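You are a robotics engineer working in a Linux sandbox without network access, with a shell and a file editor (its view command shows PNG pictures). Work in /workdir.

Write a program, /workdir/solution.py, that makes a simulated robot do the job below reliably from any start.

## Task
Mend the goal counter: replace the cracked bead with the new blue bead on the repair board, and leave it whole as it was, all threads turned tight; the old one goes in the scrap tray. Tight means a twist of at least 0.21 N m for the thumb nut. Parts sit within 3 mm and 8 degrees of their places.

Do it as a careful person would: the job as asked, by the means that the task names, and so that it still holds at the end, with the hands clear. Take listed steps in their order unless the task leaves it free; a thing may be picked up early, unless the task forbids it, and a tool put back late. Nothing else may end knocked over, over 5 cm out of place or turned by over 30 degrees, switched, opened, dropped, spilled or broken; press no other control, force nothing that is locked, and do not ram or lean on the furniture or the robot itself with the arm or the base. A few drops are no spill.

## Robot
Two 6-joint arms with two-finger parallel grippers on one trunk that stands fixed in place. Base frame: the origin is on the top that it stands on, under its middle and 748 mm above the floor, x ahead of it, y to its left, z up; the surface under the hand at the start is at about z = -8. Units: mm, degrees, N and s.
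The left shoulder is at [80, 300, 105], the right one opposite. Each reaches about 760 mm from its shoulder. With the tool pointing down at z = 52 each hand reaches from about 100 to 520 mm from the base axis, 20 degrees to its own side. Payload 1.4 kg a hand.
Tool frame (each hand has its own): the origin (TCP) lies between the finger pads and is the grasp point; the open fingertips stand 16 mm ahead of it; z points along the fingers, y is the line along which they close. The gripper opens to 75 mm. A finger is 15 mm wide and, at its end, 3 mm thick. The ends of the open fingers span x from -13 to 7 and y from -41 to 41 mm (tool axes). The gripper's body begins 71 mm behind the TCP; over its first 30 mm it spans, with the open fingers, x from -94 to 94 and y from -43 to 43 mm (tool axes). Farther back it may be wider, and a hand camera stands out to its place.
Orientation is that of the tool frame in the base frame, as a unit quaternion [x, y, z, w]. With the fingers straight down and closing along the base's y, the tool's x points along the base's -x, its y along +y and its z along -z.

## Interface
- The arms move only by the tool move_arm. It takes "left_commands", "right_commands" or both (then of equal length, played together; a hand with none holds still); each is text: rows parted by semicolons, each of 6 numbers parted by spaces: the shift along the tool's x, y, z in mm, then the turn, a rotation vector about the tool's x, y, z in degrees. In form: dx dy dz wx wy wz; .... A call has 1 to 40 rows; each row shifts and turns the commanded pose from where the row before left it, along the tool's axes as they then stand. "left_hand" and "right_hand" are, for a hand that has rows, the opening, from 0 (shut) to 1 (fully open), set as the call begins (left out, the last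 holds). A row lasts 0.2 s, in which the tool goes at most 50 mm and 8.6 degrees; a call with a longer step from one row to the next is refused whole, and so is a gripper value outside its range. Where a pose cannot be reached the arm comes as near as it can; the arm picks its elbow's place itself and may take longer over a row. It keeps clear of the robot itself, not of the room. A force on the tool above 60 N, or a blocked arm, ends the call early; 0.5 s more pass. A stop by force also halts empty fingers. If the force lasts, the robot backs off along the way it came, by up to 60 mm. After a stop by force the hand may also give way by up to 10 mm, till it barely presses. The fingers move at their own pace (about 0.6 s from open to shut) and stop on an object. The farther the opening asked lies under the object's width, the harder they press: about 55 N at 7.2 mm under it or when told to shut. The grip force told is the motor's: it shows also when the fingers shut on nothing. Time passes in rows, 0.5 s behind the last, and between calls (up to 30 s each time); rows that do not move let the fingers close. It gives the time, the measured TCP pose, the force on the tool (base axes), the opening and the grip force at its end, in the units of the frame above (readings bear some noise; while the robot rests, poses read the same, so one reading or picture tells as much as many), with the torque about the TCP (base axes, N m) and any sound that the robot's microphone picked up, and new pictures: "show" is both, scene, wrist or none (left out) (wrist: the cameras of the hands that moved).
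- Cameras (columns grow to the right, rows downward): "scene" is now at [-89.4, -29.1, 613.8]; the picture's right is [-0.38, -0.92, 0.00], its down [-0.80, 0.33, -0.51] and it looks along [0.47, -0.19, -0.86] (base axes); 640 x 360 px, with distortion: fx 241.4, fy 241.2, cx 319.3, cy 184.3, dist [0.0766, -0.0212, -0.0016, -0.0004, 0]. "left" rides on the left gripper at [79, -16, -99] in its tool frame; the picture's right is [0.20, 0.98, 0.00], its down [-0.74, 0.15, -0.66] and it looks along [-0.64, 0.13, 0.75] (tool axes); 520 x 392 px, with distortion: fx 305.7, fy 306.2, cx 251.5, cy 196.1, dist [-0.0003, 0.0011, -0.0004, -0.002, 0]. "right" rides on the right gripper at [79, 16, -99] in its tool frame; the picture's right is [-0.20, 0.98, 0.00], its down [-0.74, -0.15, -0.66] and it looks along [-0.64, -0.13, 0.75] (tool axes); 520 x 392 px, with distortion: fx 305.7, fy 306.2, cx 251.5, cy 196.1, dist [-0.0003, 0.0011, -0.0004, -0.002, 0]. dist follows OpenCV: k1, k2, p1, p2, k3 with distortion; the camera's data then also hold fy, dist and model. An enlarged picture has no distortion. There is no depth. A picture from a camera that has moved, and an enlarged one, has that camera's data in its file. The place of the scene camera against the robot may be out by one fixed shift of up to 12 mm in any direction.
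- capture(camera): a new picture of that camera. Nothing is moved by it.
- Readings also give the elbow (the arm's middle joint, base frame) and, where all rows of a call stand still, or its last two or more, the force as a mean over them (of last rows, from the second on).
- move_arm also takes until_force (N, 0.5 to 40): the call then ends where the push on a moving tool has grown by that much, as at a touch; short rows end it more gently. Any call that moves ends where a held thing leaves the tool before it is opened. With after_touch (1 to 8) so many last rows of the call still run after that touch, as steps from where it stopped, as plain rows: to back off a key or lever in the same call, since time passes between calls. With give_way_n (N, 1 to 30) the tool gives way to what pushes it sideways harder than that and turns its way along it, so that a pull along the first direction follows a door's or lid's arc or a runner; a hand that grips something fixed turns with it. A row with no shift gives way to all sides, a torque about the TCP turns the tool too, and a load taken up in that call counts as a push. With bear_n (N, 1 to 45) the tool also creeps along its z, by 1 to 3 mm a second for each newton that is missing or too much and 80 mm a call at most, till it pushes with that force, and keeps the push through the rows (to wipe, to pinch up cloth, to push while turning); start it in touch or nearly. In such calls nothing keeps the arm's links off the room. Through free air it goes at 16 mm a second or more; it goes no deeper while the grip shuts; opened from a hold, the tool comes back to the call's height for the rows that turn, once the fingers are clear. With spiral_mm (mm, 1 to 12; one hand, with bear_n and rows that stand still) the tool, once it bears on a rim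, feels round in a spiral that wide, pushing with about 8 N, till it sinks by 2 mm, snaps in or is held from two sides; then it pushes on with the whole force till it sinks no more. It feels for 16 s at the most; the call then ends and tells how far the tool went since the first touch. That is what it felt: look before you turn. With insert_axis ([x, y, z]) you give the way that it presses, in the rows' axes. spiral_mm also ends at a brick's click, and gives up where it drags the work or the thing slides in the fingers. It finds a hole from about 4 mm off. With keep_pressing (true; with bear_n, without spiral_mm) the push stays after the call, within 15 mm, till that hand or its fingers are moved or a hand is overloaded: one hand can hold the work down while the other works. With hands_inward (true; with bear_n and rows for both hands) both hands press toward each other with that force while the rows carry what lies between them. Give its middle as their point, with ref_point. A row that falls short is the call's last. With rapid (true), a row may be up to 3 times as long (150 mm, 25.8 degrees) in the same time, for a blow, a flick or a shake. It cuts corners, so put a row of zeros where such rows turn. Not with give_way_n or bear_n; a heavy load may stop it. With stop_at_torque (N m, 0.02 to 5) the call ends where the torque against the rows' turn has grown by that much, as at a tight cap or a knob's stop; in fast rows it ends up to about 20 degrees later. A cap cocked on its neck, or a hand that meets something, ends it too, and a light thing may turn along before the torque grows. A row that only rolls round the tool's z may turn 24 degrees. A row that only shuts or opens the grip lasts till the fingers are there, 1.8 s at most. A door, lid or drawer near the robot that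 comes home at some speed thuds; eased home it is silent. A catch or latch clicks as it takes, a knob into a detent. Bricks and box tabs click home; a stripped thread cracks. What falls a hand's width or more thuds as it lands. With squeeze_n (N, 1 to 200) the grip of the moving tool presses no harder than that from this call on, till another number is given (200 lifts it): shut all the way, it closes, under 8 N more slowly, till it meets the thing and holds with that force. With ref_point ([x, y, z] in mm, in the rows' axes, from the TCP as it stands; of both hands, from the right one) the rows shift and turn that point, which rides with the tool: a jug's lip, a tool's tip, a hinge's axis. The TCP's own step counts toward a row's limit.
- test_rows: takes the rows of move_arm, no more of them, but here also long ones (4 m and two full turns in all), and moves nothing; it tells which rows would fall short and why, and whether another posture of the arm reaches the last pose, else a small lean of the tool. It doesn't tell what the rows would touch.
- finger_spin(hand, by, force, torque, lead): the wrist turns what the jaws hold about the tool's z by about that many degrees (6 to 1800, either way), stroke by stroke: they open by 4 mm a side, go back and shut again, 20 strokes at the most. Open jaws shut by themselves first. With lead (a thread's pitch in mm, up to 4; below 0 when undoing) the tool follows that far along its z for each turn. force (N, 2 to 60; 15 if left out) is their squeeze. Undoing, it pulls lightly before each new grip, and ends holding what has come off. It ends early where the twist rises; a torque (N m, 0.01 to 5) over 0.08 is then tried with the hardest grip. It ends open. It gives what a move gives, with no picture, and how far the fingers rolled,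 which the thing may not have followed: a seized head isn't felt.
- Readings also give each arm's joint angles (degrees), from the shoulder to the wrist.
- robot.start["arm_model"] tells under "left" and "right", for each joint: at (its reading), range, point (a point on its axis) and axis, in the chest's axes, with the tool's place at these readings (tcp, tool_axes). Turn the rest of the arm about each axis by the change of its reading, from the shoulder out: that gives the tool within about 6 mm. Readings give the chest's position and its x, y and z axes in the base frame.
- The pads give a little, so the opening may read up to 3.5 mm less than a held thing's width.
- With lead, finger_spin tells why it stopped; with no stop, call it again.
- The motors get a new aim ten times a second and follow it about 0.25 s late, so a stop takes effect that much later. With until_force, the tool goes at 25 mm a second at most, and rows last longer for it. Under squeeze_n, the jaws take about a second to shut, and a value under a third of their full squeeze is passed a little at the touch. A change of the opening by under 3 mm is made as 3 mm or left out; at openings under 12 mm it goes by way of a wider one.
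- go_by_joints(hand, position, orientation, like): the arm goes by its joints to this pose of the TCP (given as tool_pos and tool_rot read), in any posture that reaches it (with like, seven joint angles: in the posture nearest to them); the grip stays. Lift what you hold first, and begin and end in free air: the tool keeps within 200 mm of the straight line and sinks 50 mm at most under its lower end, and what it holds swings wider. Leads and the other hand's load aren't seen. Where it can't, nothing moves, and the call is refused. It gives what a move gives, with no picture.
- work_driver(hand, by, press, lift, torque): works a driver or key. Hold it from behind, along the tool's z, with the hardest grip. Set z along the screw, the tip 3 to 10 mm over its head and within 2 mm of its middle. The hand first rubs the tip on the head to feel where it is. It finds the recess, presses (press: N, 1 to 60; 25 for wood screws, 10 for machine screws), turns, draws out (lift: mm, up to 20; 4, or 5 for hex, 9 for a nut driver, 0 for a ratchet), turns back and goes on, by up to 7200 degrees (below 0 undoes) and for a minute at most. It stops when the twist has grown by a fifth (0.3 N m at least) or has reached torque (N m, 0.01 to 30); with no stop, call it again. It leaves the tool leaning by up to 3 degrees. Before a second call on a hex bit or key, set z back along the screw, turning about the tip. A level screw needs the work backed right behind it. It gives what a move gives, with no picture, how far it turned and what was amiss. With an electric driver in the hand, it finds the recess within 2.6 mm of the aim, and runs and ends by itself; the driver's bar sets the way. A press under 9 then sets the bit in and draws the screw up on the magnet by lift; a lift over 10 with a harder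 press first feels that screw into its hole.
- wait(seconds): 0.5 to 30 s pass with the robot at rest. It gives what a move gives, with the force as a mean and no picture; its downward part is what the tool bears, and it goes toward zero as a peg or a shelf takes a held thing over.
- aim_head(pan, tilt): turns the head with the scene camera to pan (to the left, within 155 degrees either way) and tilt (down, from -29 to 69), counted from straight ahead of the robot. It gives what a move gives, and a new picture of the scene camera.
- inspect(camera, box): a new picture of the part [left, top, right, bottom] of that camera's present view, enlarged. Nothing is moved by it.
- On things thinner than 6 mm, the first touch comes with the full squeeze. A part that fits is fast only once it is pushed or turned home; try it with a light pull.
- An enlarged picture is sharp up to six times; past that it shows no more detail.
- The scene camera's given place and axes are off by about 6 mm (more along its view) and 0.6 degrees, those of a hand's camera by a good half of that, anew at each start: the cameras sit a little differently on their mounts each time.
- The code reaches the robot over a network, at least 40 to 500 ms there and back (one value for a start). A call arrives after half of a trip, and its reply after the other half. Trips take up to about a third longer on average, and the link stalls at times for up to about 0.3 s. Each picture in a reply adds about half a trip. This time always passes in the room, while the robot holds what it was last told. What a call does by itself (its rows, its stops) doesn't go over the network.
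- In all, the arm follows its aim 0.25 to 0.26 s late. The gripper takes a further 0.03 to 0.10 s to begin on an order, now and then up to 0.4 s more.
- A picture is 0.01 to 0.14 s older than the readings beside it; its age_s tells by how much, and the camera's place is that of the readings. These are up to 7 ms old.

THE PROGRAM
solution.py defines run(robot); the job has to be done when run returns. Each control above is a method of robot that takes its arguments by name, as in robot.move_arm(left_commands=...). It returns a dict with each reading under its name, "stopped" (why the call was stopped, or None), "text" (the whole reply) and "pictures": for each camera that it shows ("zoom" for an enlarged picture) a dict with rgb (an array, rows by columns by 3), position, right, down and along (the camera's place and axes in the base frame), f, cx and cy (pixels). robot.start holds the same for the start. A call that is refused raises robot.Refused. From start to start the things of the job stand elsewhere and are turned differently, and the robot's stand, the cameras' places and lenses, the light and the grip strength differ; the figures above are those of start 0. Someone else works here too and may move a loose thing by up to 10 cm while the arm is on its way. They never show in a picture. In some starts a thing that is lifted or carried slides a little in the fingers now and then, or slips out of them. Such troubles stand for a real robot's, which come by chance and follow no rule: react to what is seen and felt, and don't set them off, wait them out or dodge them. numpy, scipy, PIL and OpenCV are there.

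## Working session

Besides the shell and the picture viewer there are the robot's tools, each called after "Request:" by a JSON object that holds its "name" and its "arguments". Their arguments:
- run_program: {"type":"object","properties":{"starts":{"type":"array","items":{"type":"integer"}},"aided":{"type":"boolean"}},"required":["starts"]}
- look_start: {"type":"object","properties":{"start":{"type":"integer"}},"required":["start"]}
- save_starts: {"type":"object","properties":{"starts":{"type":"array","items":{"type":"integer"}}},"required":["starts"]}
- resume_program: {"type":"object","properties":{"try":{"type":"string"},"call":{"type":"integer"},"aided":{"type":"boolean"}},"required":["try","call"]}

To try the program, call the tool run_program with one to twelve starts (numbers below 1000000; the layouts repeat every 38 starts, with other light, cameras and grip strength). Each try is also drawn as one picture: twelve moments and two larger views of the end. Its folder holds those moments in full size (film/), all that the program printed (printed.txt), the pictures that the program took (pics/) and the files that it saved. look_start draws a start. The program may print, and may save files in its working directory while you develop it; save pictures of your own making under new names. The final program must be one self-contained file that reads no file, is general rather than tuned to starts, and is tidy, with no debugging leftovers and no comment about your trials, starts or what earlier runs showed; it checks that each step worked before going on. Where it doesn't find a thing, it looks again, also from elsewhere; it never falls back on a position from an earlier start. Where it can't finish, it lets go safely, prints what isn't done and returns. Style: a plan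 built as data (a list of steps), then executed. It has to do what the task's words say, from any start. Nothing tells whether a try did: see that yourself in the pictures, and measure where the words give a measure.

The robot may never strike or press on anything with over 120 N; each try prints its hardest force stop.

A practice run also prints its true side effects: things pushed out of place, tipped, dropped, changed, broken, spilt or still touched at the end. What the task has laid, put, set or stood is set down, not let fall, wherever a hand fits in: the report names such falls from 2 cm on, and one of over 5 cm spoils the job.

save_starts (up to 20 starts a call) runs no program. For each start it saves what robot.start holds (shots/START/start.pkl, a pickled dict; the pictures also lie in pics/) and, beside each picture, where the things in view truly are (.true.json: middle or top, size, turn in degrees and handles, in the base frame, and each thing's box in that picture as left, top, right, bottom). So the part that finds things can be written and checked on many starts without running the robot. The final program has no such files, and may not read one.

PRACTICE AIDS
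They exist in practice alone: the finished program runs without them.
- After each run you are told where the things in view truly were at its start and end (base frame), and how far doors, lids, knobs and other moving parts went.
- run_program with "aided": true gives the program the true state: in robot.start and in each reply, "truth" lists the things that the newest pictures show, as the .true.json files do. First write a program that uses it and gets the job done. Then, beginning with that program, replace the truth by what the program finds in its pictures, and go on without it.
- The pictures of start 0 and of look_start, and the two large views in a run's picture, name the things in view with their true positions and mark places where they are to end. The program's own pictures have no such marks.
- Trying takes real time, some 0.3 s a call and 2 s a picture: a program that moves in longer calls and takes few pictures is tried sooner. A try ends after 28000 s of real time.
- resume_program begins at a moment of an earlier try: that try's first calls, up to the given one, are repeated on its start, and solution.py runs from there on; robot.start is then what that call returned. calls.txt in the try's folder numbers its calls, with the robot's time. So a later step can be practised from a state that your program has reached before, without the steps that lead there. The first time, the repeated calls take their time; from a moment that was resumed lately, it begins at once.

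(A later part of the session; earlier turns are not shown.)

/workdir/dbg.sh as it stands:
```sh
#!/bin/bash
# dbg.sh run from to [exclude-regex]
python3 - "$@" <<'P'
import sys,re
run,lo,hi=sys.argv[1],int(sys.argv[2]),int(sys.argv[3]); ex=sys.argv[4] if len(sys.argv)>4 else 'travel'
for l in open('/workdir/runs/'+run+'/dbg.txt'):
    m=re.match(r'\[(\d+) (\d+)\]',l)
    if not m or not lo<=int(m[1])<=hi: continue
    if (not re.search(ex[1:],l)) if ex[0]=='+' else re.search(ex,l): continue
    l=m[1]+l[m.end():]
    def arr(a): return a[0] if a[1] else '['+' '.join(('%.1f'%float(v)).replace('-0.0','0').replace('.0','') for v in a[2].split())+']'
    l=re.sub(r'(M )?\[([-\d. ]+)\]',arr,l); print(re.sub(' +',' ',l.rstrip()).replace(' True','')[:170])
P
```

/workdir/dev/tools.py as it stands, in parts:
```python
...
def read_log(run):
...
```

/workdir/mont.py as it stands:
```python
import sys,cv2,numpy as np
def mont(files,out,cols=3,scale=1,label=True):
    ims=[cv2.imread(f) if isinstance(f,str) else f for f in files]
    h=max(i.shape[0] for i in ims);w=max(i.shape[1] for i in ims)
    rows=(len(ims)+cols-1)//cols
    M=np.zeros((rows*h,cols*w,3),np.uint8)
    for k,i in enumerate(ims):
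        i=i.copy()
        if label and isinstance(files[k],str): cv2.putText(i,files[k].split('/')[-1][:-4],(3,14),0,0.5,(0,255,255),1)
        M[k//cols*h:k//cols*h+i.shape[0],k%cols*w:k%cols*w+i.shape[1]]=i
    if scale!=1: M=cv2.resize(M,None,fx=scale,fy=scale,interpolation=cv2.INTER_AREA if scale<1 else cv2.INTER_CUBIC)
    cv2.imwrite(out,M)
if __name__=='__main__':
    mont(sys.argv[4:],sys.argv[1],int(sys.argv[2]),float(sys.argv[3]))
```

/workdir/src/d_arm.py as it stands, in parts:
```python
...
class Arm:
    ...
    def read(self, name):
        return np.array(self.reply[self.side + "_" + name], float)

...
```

```bash
cd /workdir && ./dbg.sh 016_start4 0 2000 'travel|stroke|locate|twist|trim' | cut -c1-140 | head -230
```

```text
0 == raise_arms
4 board q0.46/888 left [353.8 212.4 4 0.2 0.1 -90.5] 0.95
4 == learn_hand
6 fingers q0.72/152 [2.8 1.4 1.4 0.1 -0.1 -0.1]
15 == read_beads
16 beads ['blue bead', 'blue bead', 'cracked bead', 'blue bead', 'white bead']
17 == find_tray
18 tray False q0.16/59
19 tray q0.55/100 [139.1 -25.7 0 0 0 0.2]
20 spot new bead [-102.8 -45.2 0.1 0 0 0]
20 == unscrew thumb nut
22 on rod thumb nut q0.34/98 rise 0.00 -> -0.14 [0 0.1 -0.2 0]
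23 glide [0 -4.2 153.6] y90 t30 miss [0.5 0.3 -0.3] F [1.7 -1 1.8] w 40.00
33 on rod thumb nut q0.43/76 rise 1.21 -> 1.70 [-0.1 0.1 -0.1 -0.2]
42 on rod thumb nut q0.43/74 rise 3.05 -> 2.87 [0 0.1 -0.2 -0.2]
51 on rod thumb nut q0.40/72 rise 4.23 -> 4.12 [0.1 0.2 -0.1 -0.1]
60 on rod thumb nut q0.35/73 rise 5.47 -> 5.62 [-0.1 0 -0.1 -0.1]
63 glide [4.1 -3.3 166.5] y135 t30 miss [-0.6 0.6 -1.8] F [-1.8 1.3 -3.1] w 26.90
64 held thumb nut q0.56/76 d [0.5 -0.3 -0.3 -0.5 0.2 0] at [0 0.5 144.5 -1 0.3 44.9]
64 frame lift 4.41 q0.43/360
65 glide [4.1 -3.3 159.5] y135 t30 miss [0.4 -0.9 1.4] F [2 -0.6 1.6] w 26.90
70 glide [4.2 -3.2 167.8] y135 t30 miss [-0.5 -0.8 -0.6] F [-1.1 0.1 -1.4] w 26.50
71 held thumb nut q0.46/75 d [0.5 -0.8 -1.1 -0.6 0.1 0] at [0.4 -1.1 145.7 -0.9 0.1 44.8]
71 frame lift -0.18 q0.39/346
72 glide [4.2 -3.2 190.4] y135 t30 miss [0.7 -0.2 0.1] F [-0.9 1.7 -2.5] w 26.50
72 == park thumb nut
74 held thumb nut q0.48/75 d [0.2 -0.3 0.1 0.5 0 0] at [56.2 -96.3 32.5 0.9 -0.8 -39]
75 glide [53.6 -96.8 18.4] y50 t30 miss [2.1 -0.3 2.5] F [-2.3 0.8 3.3] w 26.50
76 grip 40.15 {} w 40.60 f 0.20
77 glide [57.2 -97.3 51] y49 t30 miss [0 0.1 -2.1] F [0.3 -1.1 -0.6] w 40.60
78 lying thumb nut q0.33/98 [58.1 -94.7 -0.9 0 0 -40.7] d [-0.3 -0.8 -0.9]
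78 == draw_off end bracket
81 glide [0 5.3 140.9] y90 t28 miss [1.3 -0.2 -4.7] F [2.2 -0.4 1.3] w 49.50
82 on rod end bracket q0.58/99 rise 0.00 -> -0.22 [0.1 0.1 0.2 -0.1]
85 grip 0.00 {'squeeze_n': 35} w 36.70 f 30.70
86 glide [1 4.8 150.1] y90 t28 miss [0.4 -2.3 0] F [0.1 0.3 -1.8] w 36.70
87 held end bracket q0.63/90 d [1 0 0 0.2 0.2 0.2] at [1.4 -2.5 132.1 -0.3 0 -0.2]
87 frame lift -0.42 q0.37/282
88 glide [1 4.8 188.7] y90 t28 miss [-1.4 -2.1 0.9] F [-1.1 1.4 -1.8] w 36.70
88 == park end bracket
89 ## heard: thud | stopped in row 10 (left hand): the held thing left the tool; the commanded pose is now the measured one
90 == regroup
91 grip 40.00 {} w 40.00 f 0.00
92 spot end bracket False
93 spot end bracket False
95 spot end bracket False
96 spot end bracket [87 78.9 1.2 0.1 -0.1 -26.7]
96 == draw_off bumper
99 glide [0 -3.7 112.6] y90 t28 miss [-0.5 -0.6 -0.2] F [-0.6 -0.3 1.5] w 32.90
100 on rod bumper q0.34/74 rise 0.00 -> 0.10 [0 0 0 0]
103 grip 0.00 {'squeeze_n': 15} w 20.00 f 11.00
104 glide [1.7 -4.6 123.2] y90 t28 miss [0.2 -3 -2.4] F [0.9 0.3 -1.7] w 20.00
105 held bumper q0.27/80 d [1.1 4.7 -9.2 6.1 0.2 0] at [1.2 1.6 93.7 5.9 0.2 -0.2]
105 frame lift -0.05 q0.32/443
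106 glide [1.7 -4.6 188.8] y90 t28 miss [-1 -1.9 -2.5] F [-1.4 -0.2 -1.9] w 20.00
106 == park bumper
108 held bumper q0.47/64 d [-0.2 3 4.7 -3.4 0 0] at [-124 28.5 34.1 -3.5 0.5 3.9]
109 glide [-121 17.6 19.8] y93 t26 miss [1.8 -0.6 0.1] F [-0.3 0.5 0.9] w 20.00
110 grip 32.72 {} w 33.00 f 0.00
111 glide [-118.8 17.1 50.2] y93 t26 miss [4.2 -2.1 -1.1] F [-0.2 0.4 -0.9] w 33.00
112 lying bumper q0.38/89 [-120.3 23 -2.2 0 0 3.3] d [0.3 -4.6 -2.2]
112 == draw_off white bead
115 glide [0 -3.7 100.3] y90 t28 miss [-1.8 -1.4 -1.4] F [-0.3 0.1 1.2] w 37.10
116 on rod white bead q0.48/110 rise 0.00 -> -0.03 [0.1 -0.1 0 0.1]
119 grip 0.00 {'squeeze_n': 25} w 23.40 f 21.00
120 glide [0 -3.9 110.9] y90 t28 miss [0.1 -0.4 2.5] F [0.7 -0.4 -0.3] w 23.40
121 held white bead q0.53/99 d [0.1 -0.8 1.3 -0.1 0 0] at [0.3 -1.2 95.8 0.1 0 0]
121 frame lift 0.78 q0.39/461
122 glide [0 -3.9 189.8] y90 t28 miss [-1 2.6 -0.5] F [-1.2 -0.2 -2.3] w 23.50
122 == park white bead
124 held white bead q0.39/99 d [0.1 -0.3 -0.9 -2.5 0.1 0] at [-176.9 26 29.8 -2.8 0.1 13.5]
125 glide [-178.5 24.7 15.3] y103 t31 miss [0 -2.2 3.6] F [-3.5 -1.3 8.9] w 23.40
126 grip 36.51 {} w 36.30 f 0.10
127 glide [-178.6 23.4 48.3] y103 t31 miss [-0.5 -2.6 -1.6] F [-0.1 0.1 -1] w 36.40
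128 lying white bead q0.54/122 [-179.1 25.9 1.1 0 0.1 13.7] d [0 0 1.1]
128 == draw_off blue bead
131 glide [0 -3.7 87.2] y90 t28 miss [0.1 -2.4 -2.7] F [0.8 -0.2 1.6] w 36.40
132 on rod blue bead q0.52/110 rise 0.00 -> -0.01 [0.1 0 0 0]
134 grip 0.00 {'squeeze_n': 25} w 23.30 f 25.70
135 glide [0.4 -4.4 96] y90 t28 miss [0.6 0.3 0.5] F [-0.6 0.2 -1.1] w 23.30
136 held blue bead q0.44/99 d [0.3 -0.4 0.2 0.1 0.1 0] at [0.9 -0.1 79.5 0 0.1 -0.1]
136 frame lift 0.28 q0.36/427
137 glide [0.4 -4.4 188.1] y90 t28 miss [0.4 1.6 -0.9] F [-1.5 0.4 -2.4] w 23.30
137 == park blue bead
139 held blue bead q0.49/97 d [0 0.6 -0.6 -0.6 0 0] at [-74.5 92.5 29.7 -0.8 -0.2 -3.6]
140 glide [-75.6 89.5 14.5] y86 t29 miss [0.5 -2.9 3.3] F [-2.4 -0.1 5.6] w 23.30
141 grip 36.52 {} w 36.30 f 0.00
142 glide [-75.1 88.5 48.4] y86 t28 miss [-0.3 -1.6 -3.4] F [-0.7 0.5 -1.2] w 36.30
143 lying blue bead q0.52/123 [-74.5 91.2 0.4 0 0 -4.5] d [0.4 -0.1 0.4]
143 == scrap cracked bead
143 == draw_off cracked bead
146 glide [0 -3.7 74] y90 t28 miss [1.4 1.5 3.1] F [-0.2 -0.7 0.7] w 36.30
147 on rod cracked bead q0.45/109 rise 0.00 -> -0.05 [0 0 0 0]
155 grip 0.00 {'squeeze_n': 25} w 23.50 f 25.40
156 glide [0.7 -2.8 85.7] y90 t28 miss [-1.1 -1.4 0.9] F [0.2 -0.3 -1.3] w 23.50
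157 held cracked bead q0.34/100 d [0.7 1.2 2 -1.2 0.3 0] at [-0.4 -0.2 68.5 -1.4 0.3 0.1]
157 frame lift 0.51 q0.36/415
158 glide [0.7 -2.8 191.1] y90 t28 miss [-0.2 0.2 -1.3] F [-1.3 0.7 -1.6] w 23.50
160 held cracked bead q0.49/99 d [0 0.1 0.2 3.6 0.1 0] at [140.5 -25.5 37 3.6 -2 -42.3]
160 tray q0.46/82 [143.1 -29.4 0 0 -0.2 -0.1]
161 glide [136.6 -28 19.1] y47 t26 miss [0.8 -3.8 3.1] F [-0.4 1.6 3] w 23.40
162 grip 36.51 {} w 36.40 f 0.00
163 glide [138.3 -31.6 52.6] y46 t26 miss [-0.3 -1.3 -0.2] F [-0.1 0.5 -0.9] w 36.40
164 lying cracked bead q0.46/121 [140.8 -28.7 5.1 0.1 0 -43.6] d [0.8 0.7 1.1]
164 == thread_on new bead
164 == pick_up new bead
166 lying new bead q0.48/111 [-103.8 -44.5 -0.1 0 0 0] d [-1 0.8 -0.2]
167 glide [-102.9 -49.1 18.1] y100 t32 miss [0.5 -2 -0.7] F [-1.2 0 2.6] w 36.40
169 grip 0.00 {'squeeze_n': 25} w 23.30 f 20.80
170 glide [-102.7 -48.9 48.5] y100 t32 miss [-0.1 -0.7 0.1] F [0 0.6 -0.8] w 23.30
172 held new bead q0.54/99 d [0.1 -0.2 0.9 0 0.1 0] at [-0.5 3.3 168.1 -0.6 0.1 -0.1]
173 glide [0.1 -4.3 171.7] y90 t32 miss [1.2 2 -0.8] F [1.8 -0.5 1.6] w 23.30
174 held new bead q0.53/99 d [0 -0.1 0 -0.1 0 0] at [1.1 2 153.2 0.1 0.2 0.2]
176 glide [0.1 -4.2 157.7] y90 t32 miss [-1.7 1.7 0.1] F [0.7 -1.1 1.1] w 23.30
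177 glide [0.1 -4.2 133.3] y90 t32 miss [0.9 -0.1 0.1] F [1 0 0.1] w 23.30
178 glide [0.1 -4.2 72.8] y90 t32 miss [-0.8 -0.2 1.1] F [0.4 -1.1 1.4] w 23.30
179 grip 36.52 {} w 36.30 f 0.10
180 on rod new bead q0.47/111 rise 0.00 -> -0.19 [-0.4 0 0 -0.1]
181 glide [-0.9 -5.2 177] y90 t32 miss [-2.1 1.7 -1.7] F [-1.9 1.2 -1.1] w 36.30
181 == thread_on blue bead
181 == pick_up blue bead
183 lying blue bead q0.52/122 [-75 91.6 0.1 0 0 -4.5] d [-0.5 0.4 -0.3]
184 glide [-75.4 86.9 18.3] y85 t32 miss [0.7 -0.1 1.1] F [-0.8 -0.6 0.5] w 36.30
187 grip 0.00 {'squeeze_n': 25} w 23.30 f 25.70
188 glide [-72.8 86.8 49.5] y85 t32 miss [0.4 -1.7 -2.9] F [-0.8 -0.5 -0.6] w 23.30
190 held blue bead q0.39/100 d [2 0.9 0.4 0.1 0.5 0] at [1.8 3.2 172.4 0.2 0.1 -0.5]
191 glide [0.4 -5.4 172.9] y90 t32 miss [-0.1 -0.5 0.2] F [1.2 -0.9 0.7] w 23.30
192 held blue bead q0.52/99 d [0.3 -0.6 0.3 0.1 -0.1 0] at [0.4 -1 154.5 0.3 -0.5 0.1]
193 glide [0.1 -4.8 158.6] y90 t32 miss [1.3 0.3 -2.2] F [-0.9 0.2 -0.3] w 23.30
194 glide [0.1 -4.8 134.2] y90 t32 miss [0.9 1 6.8] F [0.8 -0.6 3.6] w 23.30
195 wiggle 2 miss [0.8 0.9 -2.5]
196 glide [0.1 -4.8 87] y90 t32 miss [0.4 0.3 -0.1] F [-0.2 0 0.9] w 23.30
197 grip 36.51 {} w 36.30 f 0.00
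198 on rod blue bead q0.45/112 rise 0.00 -> -0.21 [0.4 0 0 0.1]
199 glide [0.7 -4.6 177] y90 t32 miss [0.5 1.3 -1.8] F [-1.5 0.4 -0.6] w 36.30
199 == thread_on white bead
199 == pick_up white bead
201 lying white bead q0.54/124 [-179.2 25.9 0.9 0 0.1 13.7] d [-0.1 0 -0.1]
202 glide [-178.1 21.3 19.1] y104 t32 miss [1 0.3 2.9] F [-0.2 1.1 1.1] w 36.30
205 grip 0.00 {'squeeze_n': 25} w 23.30 f 24.90
206 glide [-176.1 22.1 50.1] y103 t32 miss [0.5 -1.1 -1.5] F [0.1 0.5 -0.1] w 23.30
208 held white bead q0.44/99 d [1.8 0.2 0.1 -0.1 0.4 0] at [2.4 2.2 170.9 -0.2 0 -0.3]
209 glide [0.1 -4.7 173] y90 t32 miss [-1.1 1.1 1.2] F [1.3 -0.3 0.6] w 23.30
210 held white bead q0.48/99 d [0.1 -0.2 0.1 -0.1 0 0] at [-0.9 1.1 155.3 0.2 -0.1 0.3]
213 glide [0 -4.6 158.9] y90 t32 miss [-0.1 0.6 0.8] F [1.7 -1.1 1.5] w 23.30
214 glide [0 -4.6 134.5] y90 t32 miss [1.8 -0.4 6.6] F [-1 1.4 4.6] w 23.30
215 wiggle 2 miss [1.3 0.4 1.7]
216 glide [0 -4.6 100.4] y90 t32 miss [-0.3 -0.5 1.7] F [-0.4 0.3 0.9] w 23.30
217 grip 36.52 {} w 36.30 f 0.10
218 on rod white bead q0.46/110 rise 0.00 -> 0.01 [0.1 -0.1 0 0.1]
219 glide [0 -5.6 177] y90 t32 miss [1.6 0.2 1.9] F [-1.6 1.1 -0.7] w 36.30
219 == thread_on bumper
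219 == pick_up bumper
221 lying bumper q0.39/88 [-120.2 24.2 -2.2 -0.1 0 3.3] d [0.1 1.2 0.1]
222 glide [-119.9 19.5 15.2] y93 t32 miss [1.2 0.1 2.3] F [-0.5 -0.7 1.9] w 32.20
228 grip 0.00 {'squeeze_n': 15} w 15.30 f 6.50
229 glide [-117.9 21.2 47.8] y93 t32 miss [1.1 -2.6 -2.9] F [-0.1 -0.2 -1.3] w 14.40
231 held bumper q0.21/60 d [0 -0.1 1.6 0.4 0 0] at [-2.6 2.8 172.6 0.7 -0.3 0.3]
232 glide [2.1 -2.9 172.4] y90 t32 miss [1.2 2.6 0.7] F [2.5 -1 1.4] w 14.40
233 held bumper q0.21/58 d [0 0.2 -0.1 -0.3 0 0] at [1.2 2.9 154.7 0.3 -0.1 0]
235 glide [2.1 -3.1 158.5] y90 t32 miss [0.1 1.6 6.2] F [0.2 -1.1 1.7] w 14.40
236 wiggle 2 miss [1.1 1.8 -5]
237 glide [2.1 -3.1 134.1] y90 t32 miss [0 2.6 4.6] F [0.3 -0.8 2.5] w 19.20
238 wiggle 2 miss [-0.3 1.4 -5.3]
239 glide [2.1 -3.1 113.2] y90 t32 miss [-0.8 4.5 13.9] F [0.4 0.5 5.9] w 19.20
240 grip 32.75 {} w 33.10 f 0.00
241 on rod bumper q0.34/75 rise 0.00 -> 0.20 [-0.1 0 0 0]
242 glide [0.2 -1 177] y90 t34 miss [-1.1 0.8 -5.7] F [-1.4 1 -0.1] w 33.10
242 == thread_on end bracket
242 == pick_up end bracket
244 lying end bracket q0.68/115 [88 78.9 0.6 0 -0.1 -27] d [1 0 -0.6]
245 glide [90.4 83.6 19.1] y63 t28 miss [2.3 -1 1.2] F [0.1 -0.7 0.4] w 49.10
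247 grip 0.00 {'squeeze_n': 35} w 36.70 f 30.40
248 glide [90.9 83.3 49.7] y63 t28 miss [-0.6 -1 -4.3] F [-1 -0.1 -2] w 36.70
250 held end bracket q0.55/87 d [0.4 0.3 0 0.5 0.2 -0.1] at [0.7 2 174.7 1.2 -0.3 -1.1]
251 glide [0.2 5.1 173.1] y90 t28 miss [-0.5 1.9 -3.9] F [-0.5 1.2 0.9] w 36.70
252 held end bracket q0.65/91 d [0.1 -0.1 0 -0.1 0 -0.1] at [-0.7 1.4 150.2 -1.2 0.7 -0.5]
258 glide [0.1 5.2 159.1] y90 t28 miss [1.1 0.5 1.6] F [2 -1.1 1.2] w 36.70
259 glide [0.1 5.2 139.7] y90 t28 miss [0.4 1.5 14.9] F [-0.1 0.1 7] w 36.70
260 wiggle 2 miss [1.6 4.3 14.8]
261 wiggle 3.50 miss [1.9 5.8 15.4]
261 !! thread_on the end bracket doesn't go on
261 == regroup
262 glide [2 11 185] y90 t31 miss [0.8 0.5 0] F [-1.3 1 -1.2] w 36.70
262 == thread_on end bracket
264 held end bracket q0.60/91 d [0 0 0.1 -0.3 -0.1 -0.1] at [0.5 0.5 168.9 -0.1 0 -0.2]
265 glide [0.1 5.1 173.1] y90 t28 miss [0.8 1.2 1.5] F [2.4 0.1 1.1] w 36.70
266 held end bracket q0.65/91 d [0 -0.1 0.1 -0.1 0 0] at [0.9 1.1 155.6 0.2 -0.1 0]
270 glide [0.1 5.2 159] y90 t28 miss [0.8 1.4 8.8] F [0.8 0.1 3.1] w 36.70
271 wiggle 2 miss [1.3 2.2 8.1]
272 wiggle 3.50 miss [1.3 3.8 8]
272 !! thread_on the end bracket doesn't go on
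272 == regroup
273 glide [1.4 9 185] y90 t30 miss [-0.2 -0.4 -0.1] F [-1.6 0.7 -2] w 36.70
273 == thread_on end bracket
275 held end bracket q0.60/91 d [-0.1 0.2 0 -0.3 0 0] at [-0.5 0 169.5 -0.2 0 0.1]
276 glide [0.2 4.9 173.1] y90 t28 miss [-1.1 -0.1 2.4] F [2 -0.8 1.3] w 36.70
277 held end bracket q0.62/91 d [0.1 -0.2 0.1 -0.1 0 0] at [-1 -0.4 156.6 -0.1 0 0.2]
284 glide [0.1 5.2 159] y90 t28 miss [-0.5 0 8.6] F [1 -0.2 4] w 36.70
285 wiggle 2 miss [-1.1 0.2 0.5]
286 glide [0.1 5.2 139.5] y90 t28 miss [-0.6 -0.3 1] F [-0.1 0 2.7] w 36.70
287 grip 49.74 {} w 49.70 f 0.10
288 on rod end bracket q0.64/102 rise 0.00 -> 0.13 [-0.2 0 0.2 -0.1]
289 glide [-0.6 5 177.1] y90 t29 miss [-1.5 1.1 -0.6] F [-1.1 0.1 -1.8] w 49.70
289 == screw_on thumb nut
289 == thread_on thumb nut
289 == pick_up thumb nut
291 lying thumb nut q0.38/98 [57.2 -96.3 0.1 0 0 -40.7] d [-0.9 -1.6 1.1]
292 glide [54.1 -99.9 19.3] y49 t32 miss [-0.6 -3.1 -0.9] F [0.2 -0.5 2] w 40.60
294 grip 0.00 {'squeeze_n': 35} w 26.50 f 31.20
295 glide [55.4 -101.1 49.4] y49 t32 miss [-1.6 -1.2 -0.5] F [-0.5 -0.9 -1.2] w 26.50
297 held thumb nut q0.50/77 d [1.3 0.3 0.3 -1 0.2 0] at [6.2 5.3 165.4 -1 0.2 -1.1]
298 glide [0.4 -5.5 172.9] y90 t33 miss [-0.6 -0.7 -2] F [2.1 -1.9 0.9] w 26.50
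299 held thumb nut q0.57/77 d [0.2 0.2 -0.1 -0.1 0 0] at [-0.4 -0.7 151.8 -0.8 0.3 -0.2]
301 glide [0.1 -5.7 159] y90 t33 miss [-0.2 3.3 8.9] F [1.3 0.1 4.2] w 26.50
302 wiggle 2 miss [-0.1 0.9 1.2]
303 glide [0.1 -5.7 158.3] y90 t33 miss [0.4 0.5 2] F [0.1 -0.3 1] w 26.50
304 grip 40.30 {} w 40.60 f 0.10
305 on rod thumb nut q0.30/108 rise 5.66 -> 6.01 [0.3 0.1 -0.3 0]
306 glide [0 -4.2 161] y90 t30 miss [0.1 2.6 2.3] F [-1.3 0 -1.1] w 40.60
312 on rod thumb nut q0.23/71 rise 5.33 -> 5.04 [0 0.1 0 0]
323 on rod thumb nut q0.39/74 rise 3.68 -> 3.70 [0.1 -0.1 0 0.2]
332 on rod thumb nut q0.26/72 rise 2.34 -> 2.37 [0.1 0.2 -0.1 0.1]
341 on rod thumb nut q0.30/74 rise 1.00 -> 1.13 [0 0.2 -0.1 0.1]
350 on rod thumb nut q0.17/79 rise 0.00 -> -0.29 [-0.1 0.4 -0.1 -0.1]
350 == tighten thumb nut
351 grip 40.30 {} w 40.00 f 0.00
352 on rod thumb nut q0.27/101 rise -0.29 -> 0.24 [0 0.4 -0.1 0.1]
353 glide [-4.2 -0.4 155.2] y5 t30 miss [0.8 0 -2.5] F [2.3 -0.1 1.4] w 40.00
361 grip 0.00 {'squeeze_n': 200} w 26.90 f 53.40
```

View /workdir/runs/016_start4/film.png

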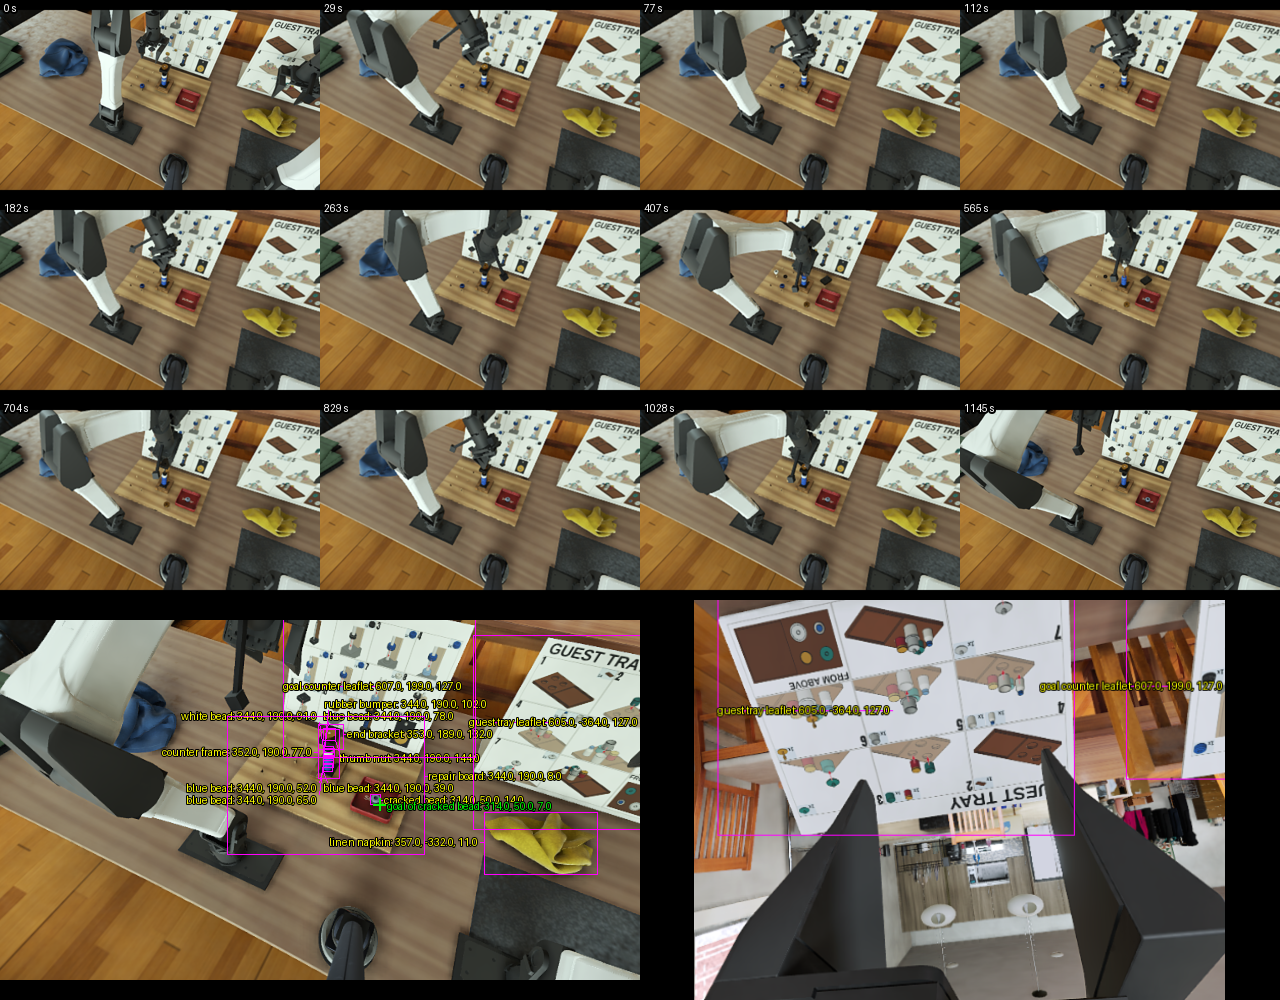

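```bash
cd /workdir && ./dbg.sh 017_start4 20 2000 'travel|stroke|locate|twist|trim' | cut -c1-160 | head -70; grep -n go_by runs/017_start4/calls.txt | cut -c1-400; python3 - <<'P'
import glob
for f in sorted(glob.glob('/workdir/src/*.py'))+['/workdir/dev/tools.py']: exec(compile(open(f).read(),f,'exec'))
L=read_log('runs/017_start4')
for i,x in enumerate(L):
    if x[0]=='go_by_joints': print(L[i-1][2]['time_s'], x[2]['text'])
P
```

```text
20 spot new bead [-102.9 -45.2 0.1 0 0 0]
21 rows [1 -0.4 1.6 -0.6 1.1 0.4] [310.1 277 246.9]
22 rows [0 -1 1 -2.2 0.1 -0.8] [317.7 285.7 295.2]
23 gbj [-0.3 0.6 0.1 0 -1.1 -1.4] [319.2 292 293.6]
24 rows [0.5 0.2 0.6 0.6 0.6 0.7] [309 281.1 239.7]
25 rows [-0.4 -0.2 -0.6 -0.6 -0.5 -0.7] [319 290.4 285.3]
27 on rod thumb nut q0.32/98 rise 0.00 -> 0.03 [0 0 -0.1 0]
28 glide [-0.4 -4.2 154] y85 t30 miss [1 -1.1 1.4] F [1.1 -0.6 0.7] w 40.00
33 grip 0.00 {'squeeze_n': 200} w 26.50 f 53.50
38 T 3 0.18 26.50 [-93.0, -92.0, -91.0]
43 T 6 0.18 26.50 [-96.0, -92.0, -91.0]
48 T 9 0.20 26.50 [-99.0, -92.0, -91.0]
53 T 12 0.27 26.50 [-102.0, -92.0, -91.0]
58 T 15 0.29 26.50 [-105.0, -92.0, -91.0]
63 T 18 0.32 26.50 [-108.0, -92.0, -91.0]
68 T 21 0.34 26.50 [-111.0, -92.0, -91.0]
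73 T 24 0.38 26.50 [-114.0, -92.0, -91.0]
78 T 27 0.42 26.50 [-116.0, -92.0, -91.0]
83 T 25.50 0.13 26.50 [-116.0, -92.0, -91.0]
88 T 24.00 -0.01 26.50 [-115.0, -91.0, -91.0]
93 T 22.50 -0.04 26.40 [-114.0, -90.0, -91.0]
98 T 21.00 -0.15 26.40 [-114.0, -90.0, -91.0]
103 T 19.50 -0.16 26.30 [-113.0, -90.0, -91.0]
108 T 18.00 -0.21 26.30 [-113.0, -90.0, -91.0]
113 T 16.50 -0.23 26.30 [-112.0, -90.0, -91.0]
118 T 15.00 -0.25 26.30 [-111.0, -90.0, -91.0]
123 T 13.50 -0.31 26.10 [-110.0, -90.0, -91.0]
128 T 12.00 -0.30 26.10 [-109.0, -90.0, -91.0]
133 T 16.00 0.10 26.10 [-111.0, -92.0, -91.0]
138 T 20.00 0.38 26.10 [-114.0, -92.0, -91.0]
143 T 24.00 0.42 26.10 [-117.0, -92.0, -91.0]
148 T 28.00 0.45 26.30 [-121.0, -92.0, -91.0]
153 T 32.00 0.49 26.30 [-125.0, -92.0, -91.0]
158 T 36.00 0.50 26.30 [-128.0, -92.0, -91.0]
163 T 40.00 0.55 26.30 [-131.0, -92.0, -91.0]
168 T 44.00 0.57 26.30 [-134.0, -92.0, -91.0]
173 T 48.00 0.62 26.40 [-136.0, -92.0, -91.0]
178 T 52.00 0.57 26.70 [-138.0, -92.0, -91.0]
183 T 56.00 0.52 26.80 [-139.0, -92.0, -91.0]
188 T 60.00 0.45 26.90 [-140.0, -92.0, -91.0]
193 T 64.00 0.38 26.90 [-141.0, -92.0, -91.0]
198 T 68.00 0.30 26.70 [-141.0, -92.0, -91.0]
203 T 72.00 0.18 26.40 [-141.0, -92.0, -91.0]
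208 T 76.00 0.29 26.30 [-142.0, -92.0, -91.0]
213 T 80.00 0.50 26.30 [-143.0, -92.0, -91.0]
218 T 84.00 0.58 26.30 [-144.0, -92.0, -91.0]
223 T 88.00 0.63 26.50 [-146.0, -92.0, -91.0]
228 T 92.00 0.56 26.70 [-147.0, -92.0, -91.0]
233 T 96.00 0.48 26.90 [-148.0, -92.0, -91.0]
238 T 100.00 0.43 26.90 [-149.0, -92.0, -91.0]
243 T 104.00 0.32 26.80 [-149.0, -92.0, -91.0]
248 T 108.00 0.25 26.70 [-149.0, -92.0, -91.0]
253 T 112.00 0.26 26.30 [-149.0, -92.0, -91.0]
258 T 116.00 0.36 26.30 [-150.0, -92.0, -91.0]
263 T 120.00 0.54 26.30 [-151.0, -92.0, -91.0]
268 T 124.00 0.62 26.40 [-152.0, -92.0, -91.0]
273 T 128.00 0.55 26.70 [-153.0, -92.0, -91.0]
273 [{'name': 'blue bead', 'centre': [344.0, 190.0, 39.0], 'size': [24.0, 24.0, 13.0], 'yaw': -92.0, 'tilt': 0, 'foot_top_z': [32.0, 45.0]}, {'name': 'blue bead
23:23 44.7 s go_by_joints
43.8 time_s: 44.7
left_tool_pos: [319.2, 292.0, 293.6]
left_tool_rot: [0.033, 0.938, -0.034, 0.345]
left_contact_force: [-0.5, -1.3, -0.1]
left_moment: [0.01, -0.02, 0.03]
left_width: 75.0
left_finger_force: 0.1
left_joint angles: [-1.5, -18.7, 0.0, 86.0, 72.6, 84.0, -3.4]
left_elbow: [-4.9, 298.1, 354.9]
right_tool_pos: [321.6, -297.1, 291.3]
right_tool_rot: [-0.007, 0.944, 0.006, 0.33]
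right_contact_force: [0.4, 0.2, 0.8]
right_moment: [0.01, -0.01, -0.01]
right_width: 75.0
right_finger_force: 0.1
right_joint angles: [0.3, -17.0, 0.0, 84.5, 74.0, 89.3, -0.3]
right_elbow: [3.1, -300.0, 358.0]
chest position: [-0.1, -0.0, 104.9]
chest axes: [[1.0, 0.0, 0.0], [0.0, 1.0, 0.0], [0.0, 0.0, 1.0]]
head pan, tilt: [24.7, 58.0]
```

```bash
cd /workdir && grep -n -A14 -E '== (draw_off|pick_up) bumper' runs/016_start3/dbg.txt | grep -E 'grip|glide|lift|held|wiggle' | cut -c1-190 | tr -s ' '; python3 - <<'P'
import glob
for f in sorted(glob.glob('/workdir/src/*.py'))+['/workdir/dev/tools.py']: exec(compile(open(f).read(),f,'exec'))
L=read_log('runs/016_start4')
print([(i,L[i][2].get('left_width'),L[i][2].get('left_finger_force')) for i in list(range(102,111))+list(range(227,241)) if 'left_width' in L[i][2]])
print(L[89][2]['stopped'], L[89][2]['left_width'], L[90][2]['left_width']); print(L[105][2].keys(), L[105][2]['text'][:300])
P
./dbg.sh 016_start3 0 2000 '+glide|wiggle|thread_on|!!' | sed -n '/thread_on bumper/,/thread_on end/p'
```

```text
95-[100 320] glide [ -0.00 -3.70 117.70] y90 t28 miss [ 0.95 -2.20 -0.43] F [ 1.50 -1.10 0.70] w 33.80
99-[104 326] grip 0.00 {'squeeze_n': 15} w 21.10 f 10.80
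100-[105 328] glide [ -0.50 -3.30 127.60] y90 t28 miss [ 0.89 -0.10 0.98] F [-1.60 1.10 -1.20] w 21.10
101-[106 328] held bumper q0.17/86 d [-0.17 -4.84 -5.51 9.08 -0.05 -0.00] at [ 0.74 -5.03 105.65 8.87 -0.14 -0.07]
102-[106 328] frame lift 0.01 q0.30/387
103-[107 332] glide [ -0.50 -3.30 196.20] y90 t28 miss [-0.65 2.52 0.87] F [-1.30 0.10 -1.20] w 21.10
106-[109 336] held bumper q0.36/68 d [-0.10 6.04 6.06 -3.47 -0.02 0.00] at [-58.39 92.95 33.09 -4.01 1.73 -20.59]
259-[223 570] glide [-60.10 78.80 16.70] y58 t32 miss [ 1.77 -1.85 0.09] F [ 0.60 -0.60 1.50] w 33.80
261-[225 574] grip 0.00 {'squeeze_n': 15} w 16.40 f 11.40
262-[226 576] glide [-58.40 79.10 47.80] y57 t32 miss [-2.14 -2.42 -4.58] F [-0.10 -0.60 -0.60] w 15.80
264-[228 579] held bumper q0.18/57 d [-0.16 0.15 0.84 -1.41 -0.03 -0.00] at [ 0.86 2.93 179.54 -2.16 -0.79 -0.85]
266-[229 582] glide [ 1.50 -4.10 179.30] y90 t34 miss [ 1.86 1.14 0.94] F [ 0.60 -0.50 2.20] w 15.80
267-[230 582] held bumper q0.19/57 d [-0.09 0.19 -0.08 -0.06 -0.01 0.00] at [ 1.93 1.43 162.71 0.21 -0.45 -0.31]
[(102, 32.9, 0.0), (103, 20.0, 11.0), (104, 20.0, 10.5), (106, 20.0, 11.0), (107, 20.0, 10.2), (109, 20.0, 10.5), (110, 33.0, 0.0), (227, 32.2, 0.0), (228, 15.3, 6.5), (229, 14.4, 9.7), (230, 14.4, 9.5), (232, 14.4, 9.7), (234, 14.4, 10.0), (235, 14.4, 9.8), (236, 19.2, 18.6), (237, 19.2, 18.3), (238, 19.2, 18.5), (239, 19.2, 17.9), (240, 33.1, 0.0)]
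stopped in row 10 (left hand): the held thing left the tool; the commanded pose is now the measured one 0.0 0.0
dict_keys(['stopped', 'text', '1.54 times; it has an f, cx and cy of its own', 'truth', 'pictures']) 1.54 times; it has an f, cx and cy of its own
220 == thread_on bumper
223 glide [-60.1 78.8 16.7] y58 t32 miss [1.8 -1.9 0.1] F [0.6 -0.6 1.5] w 33.80
226 glide [-58.4 79.1 47.8] y57 t32 miss [-2.1 -2.4 -4.6] F [-0.1 -0.6 -0.6] w 15.80
229 glide [1.5 -4.1 179.3] y90 t34 miss [1.9 1.1 0.9] F [0.6 -0.5 2.2] w 15.80
234 glide [1.6 -4.4 165.4] y90 t34 miss [-2.3 1.1 0.9] F [0.4 -1.9 1.3] w 20.50
235 glide [1.6 -4.4 139.6] y90 t34 miss [-0.3 1.4 5.5] F [-0.8 0.2 5.4] w 20.50
236 wiggle 2 miss [-2.2 0.5 0.4]
237 glide [1.6 -4.4 117.3] y90 t34 miss [-0.4 -0.4 0.8] F [0.9 1.2 1.2] w 20.50
240 glide [1.7 -5.1 184.8] y89 t35 miss [-0.2 2.2 2.4] F [-1 0.9 -1.5] w 33.50
240 == thread_on end bracket
```

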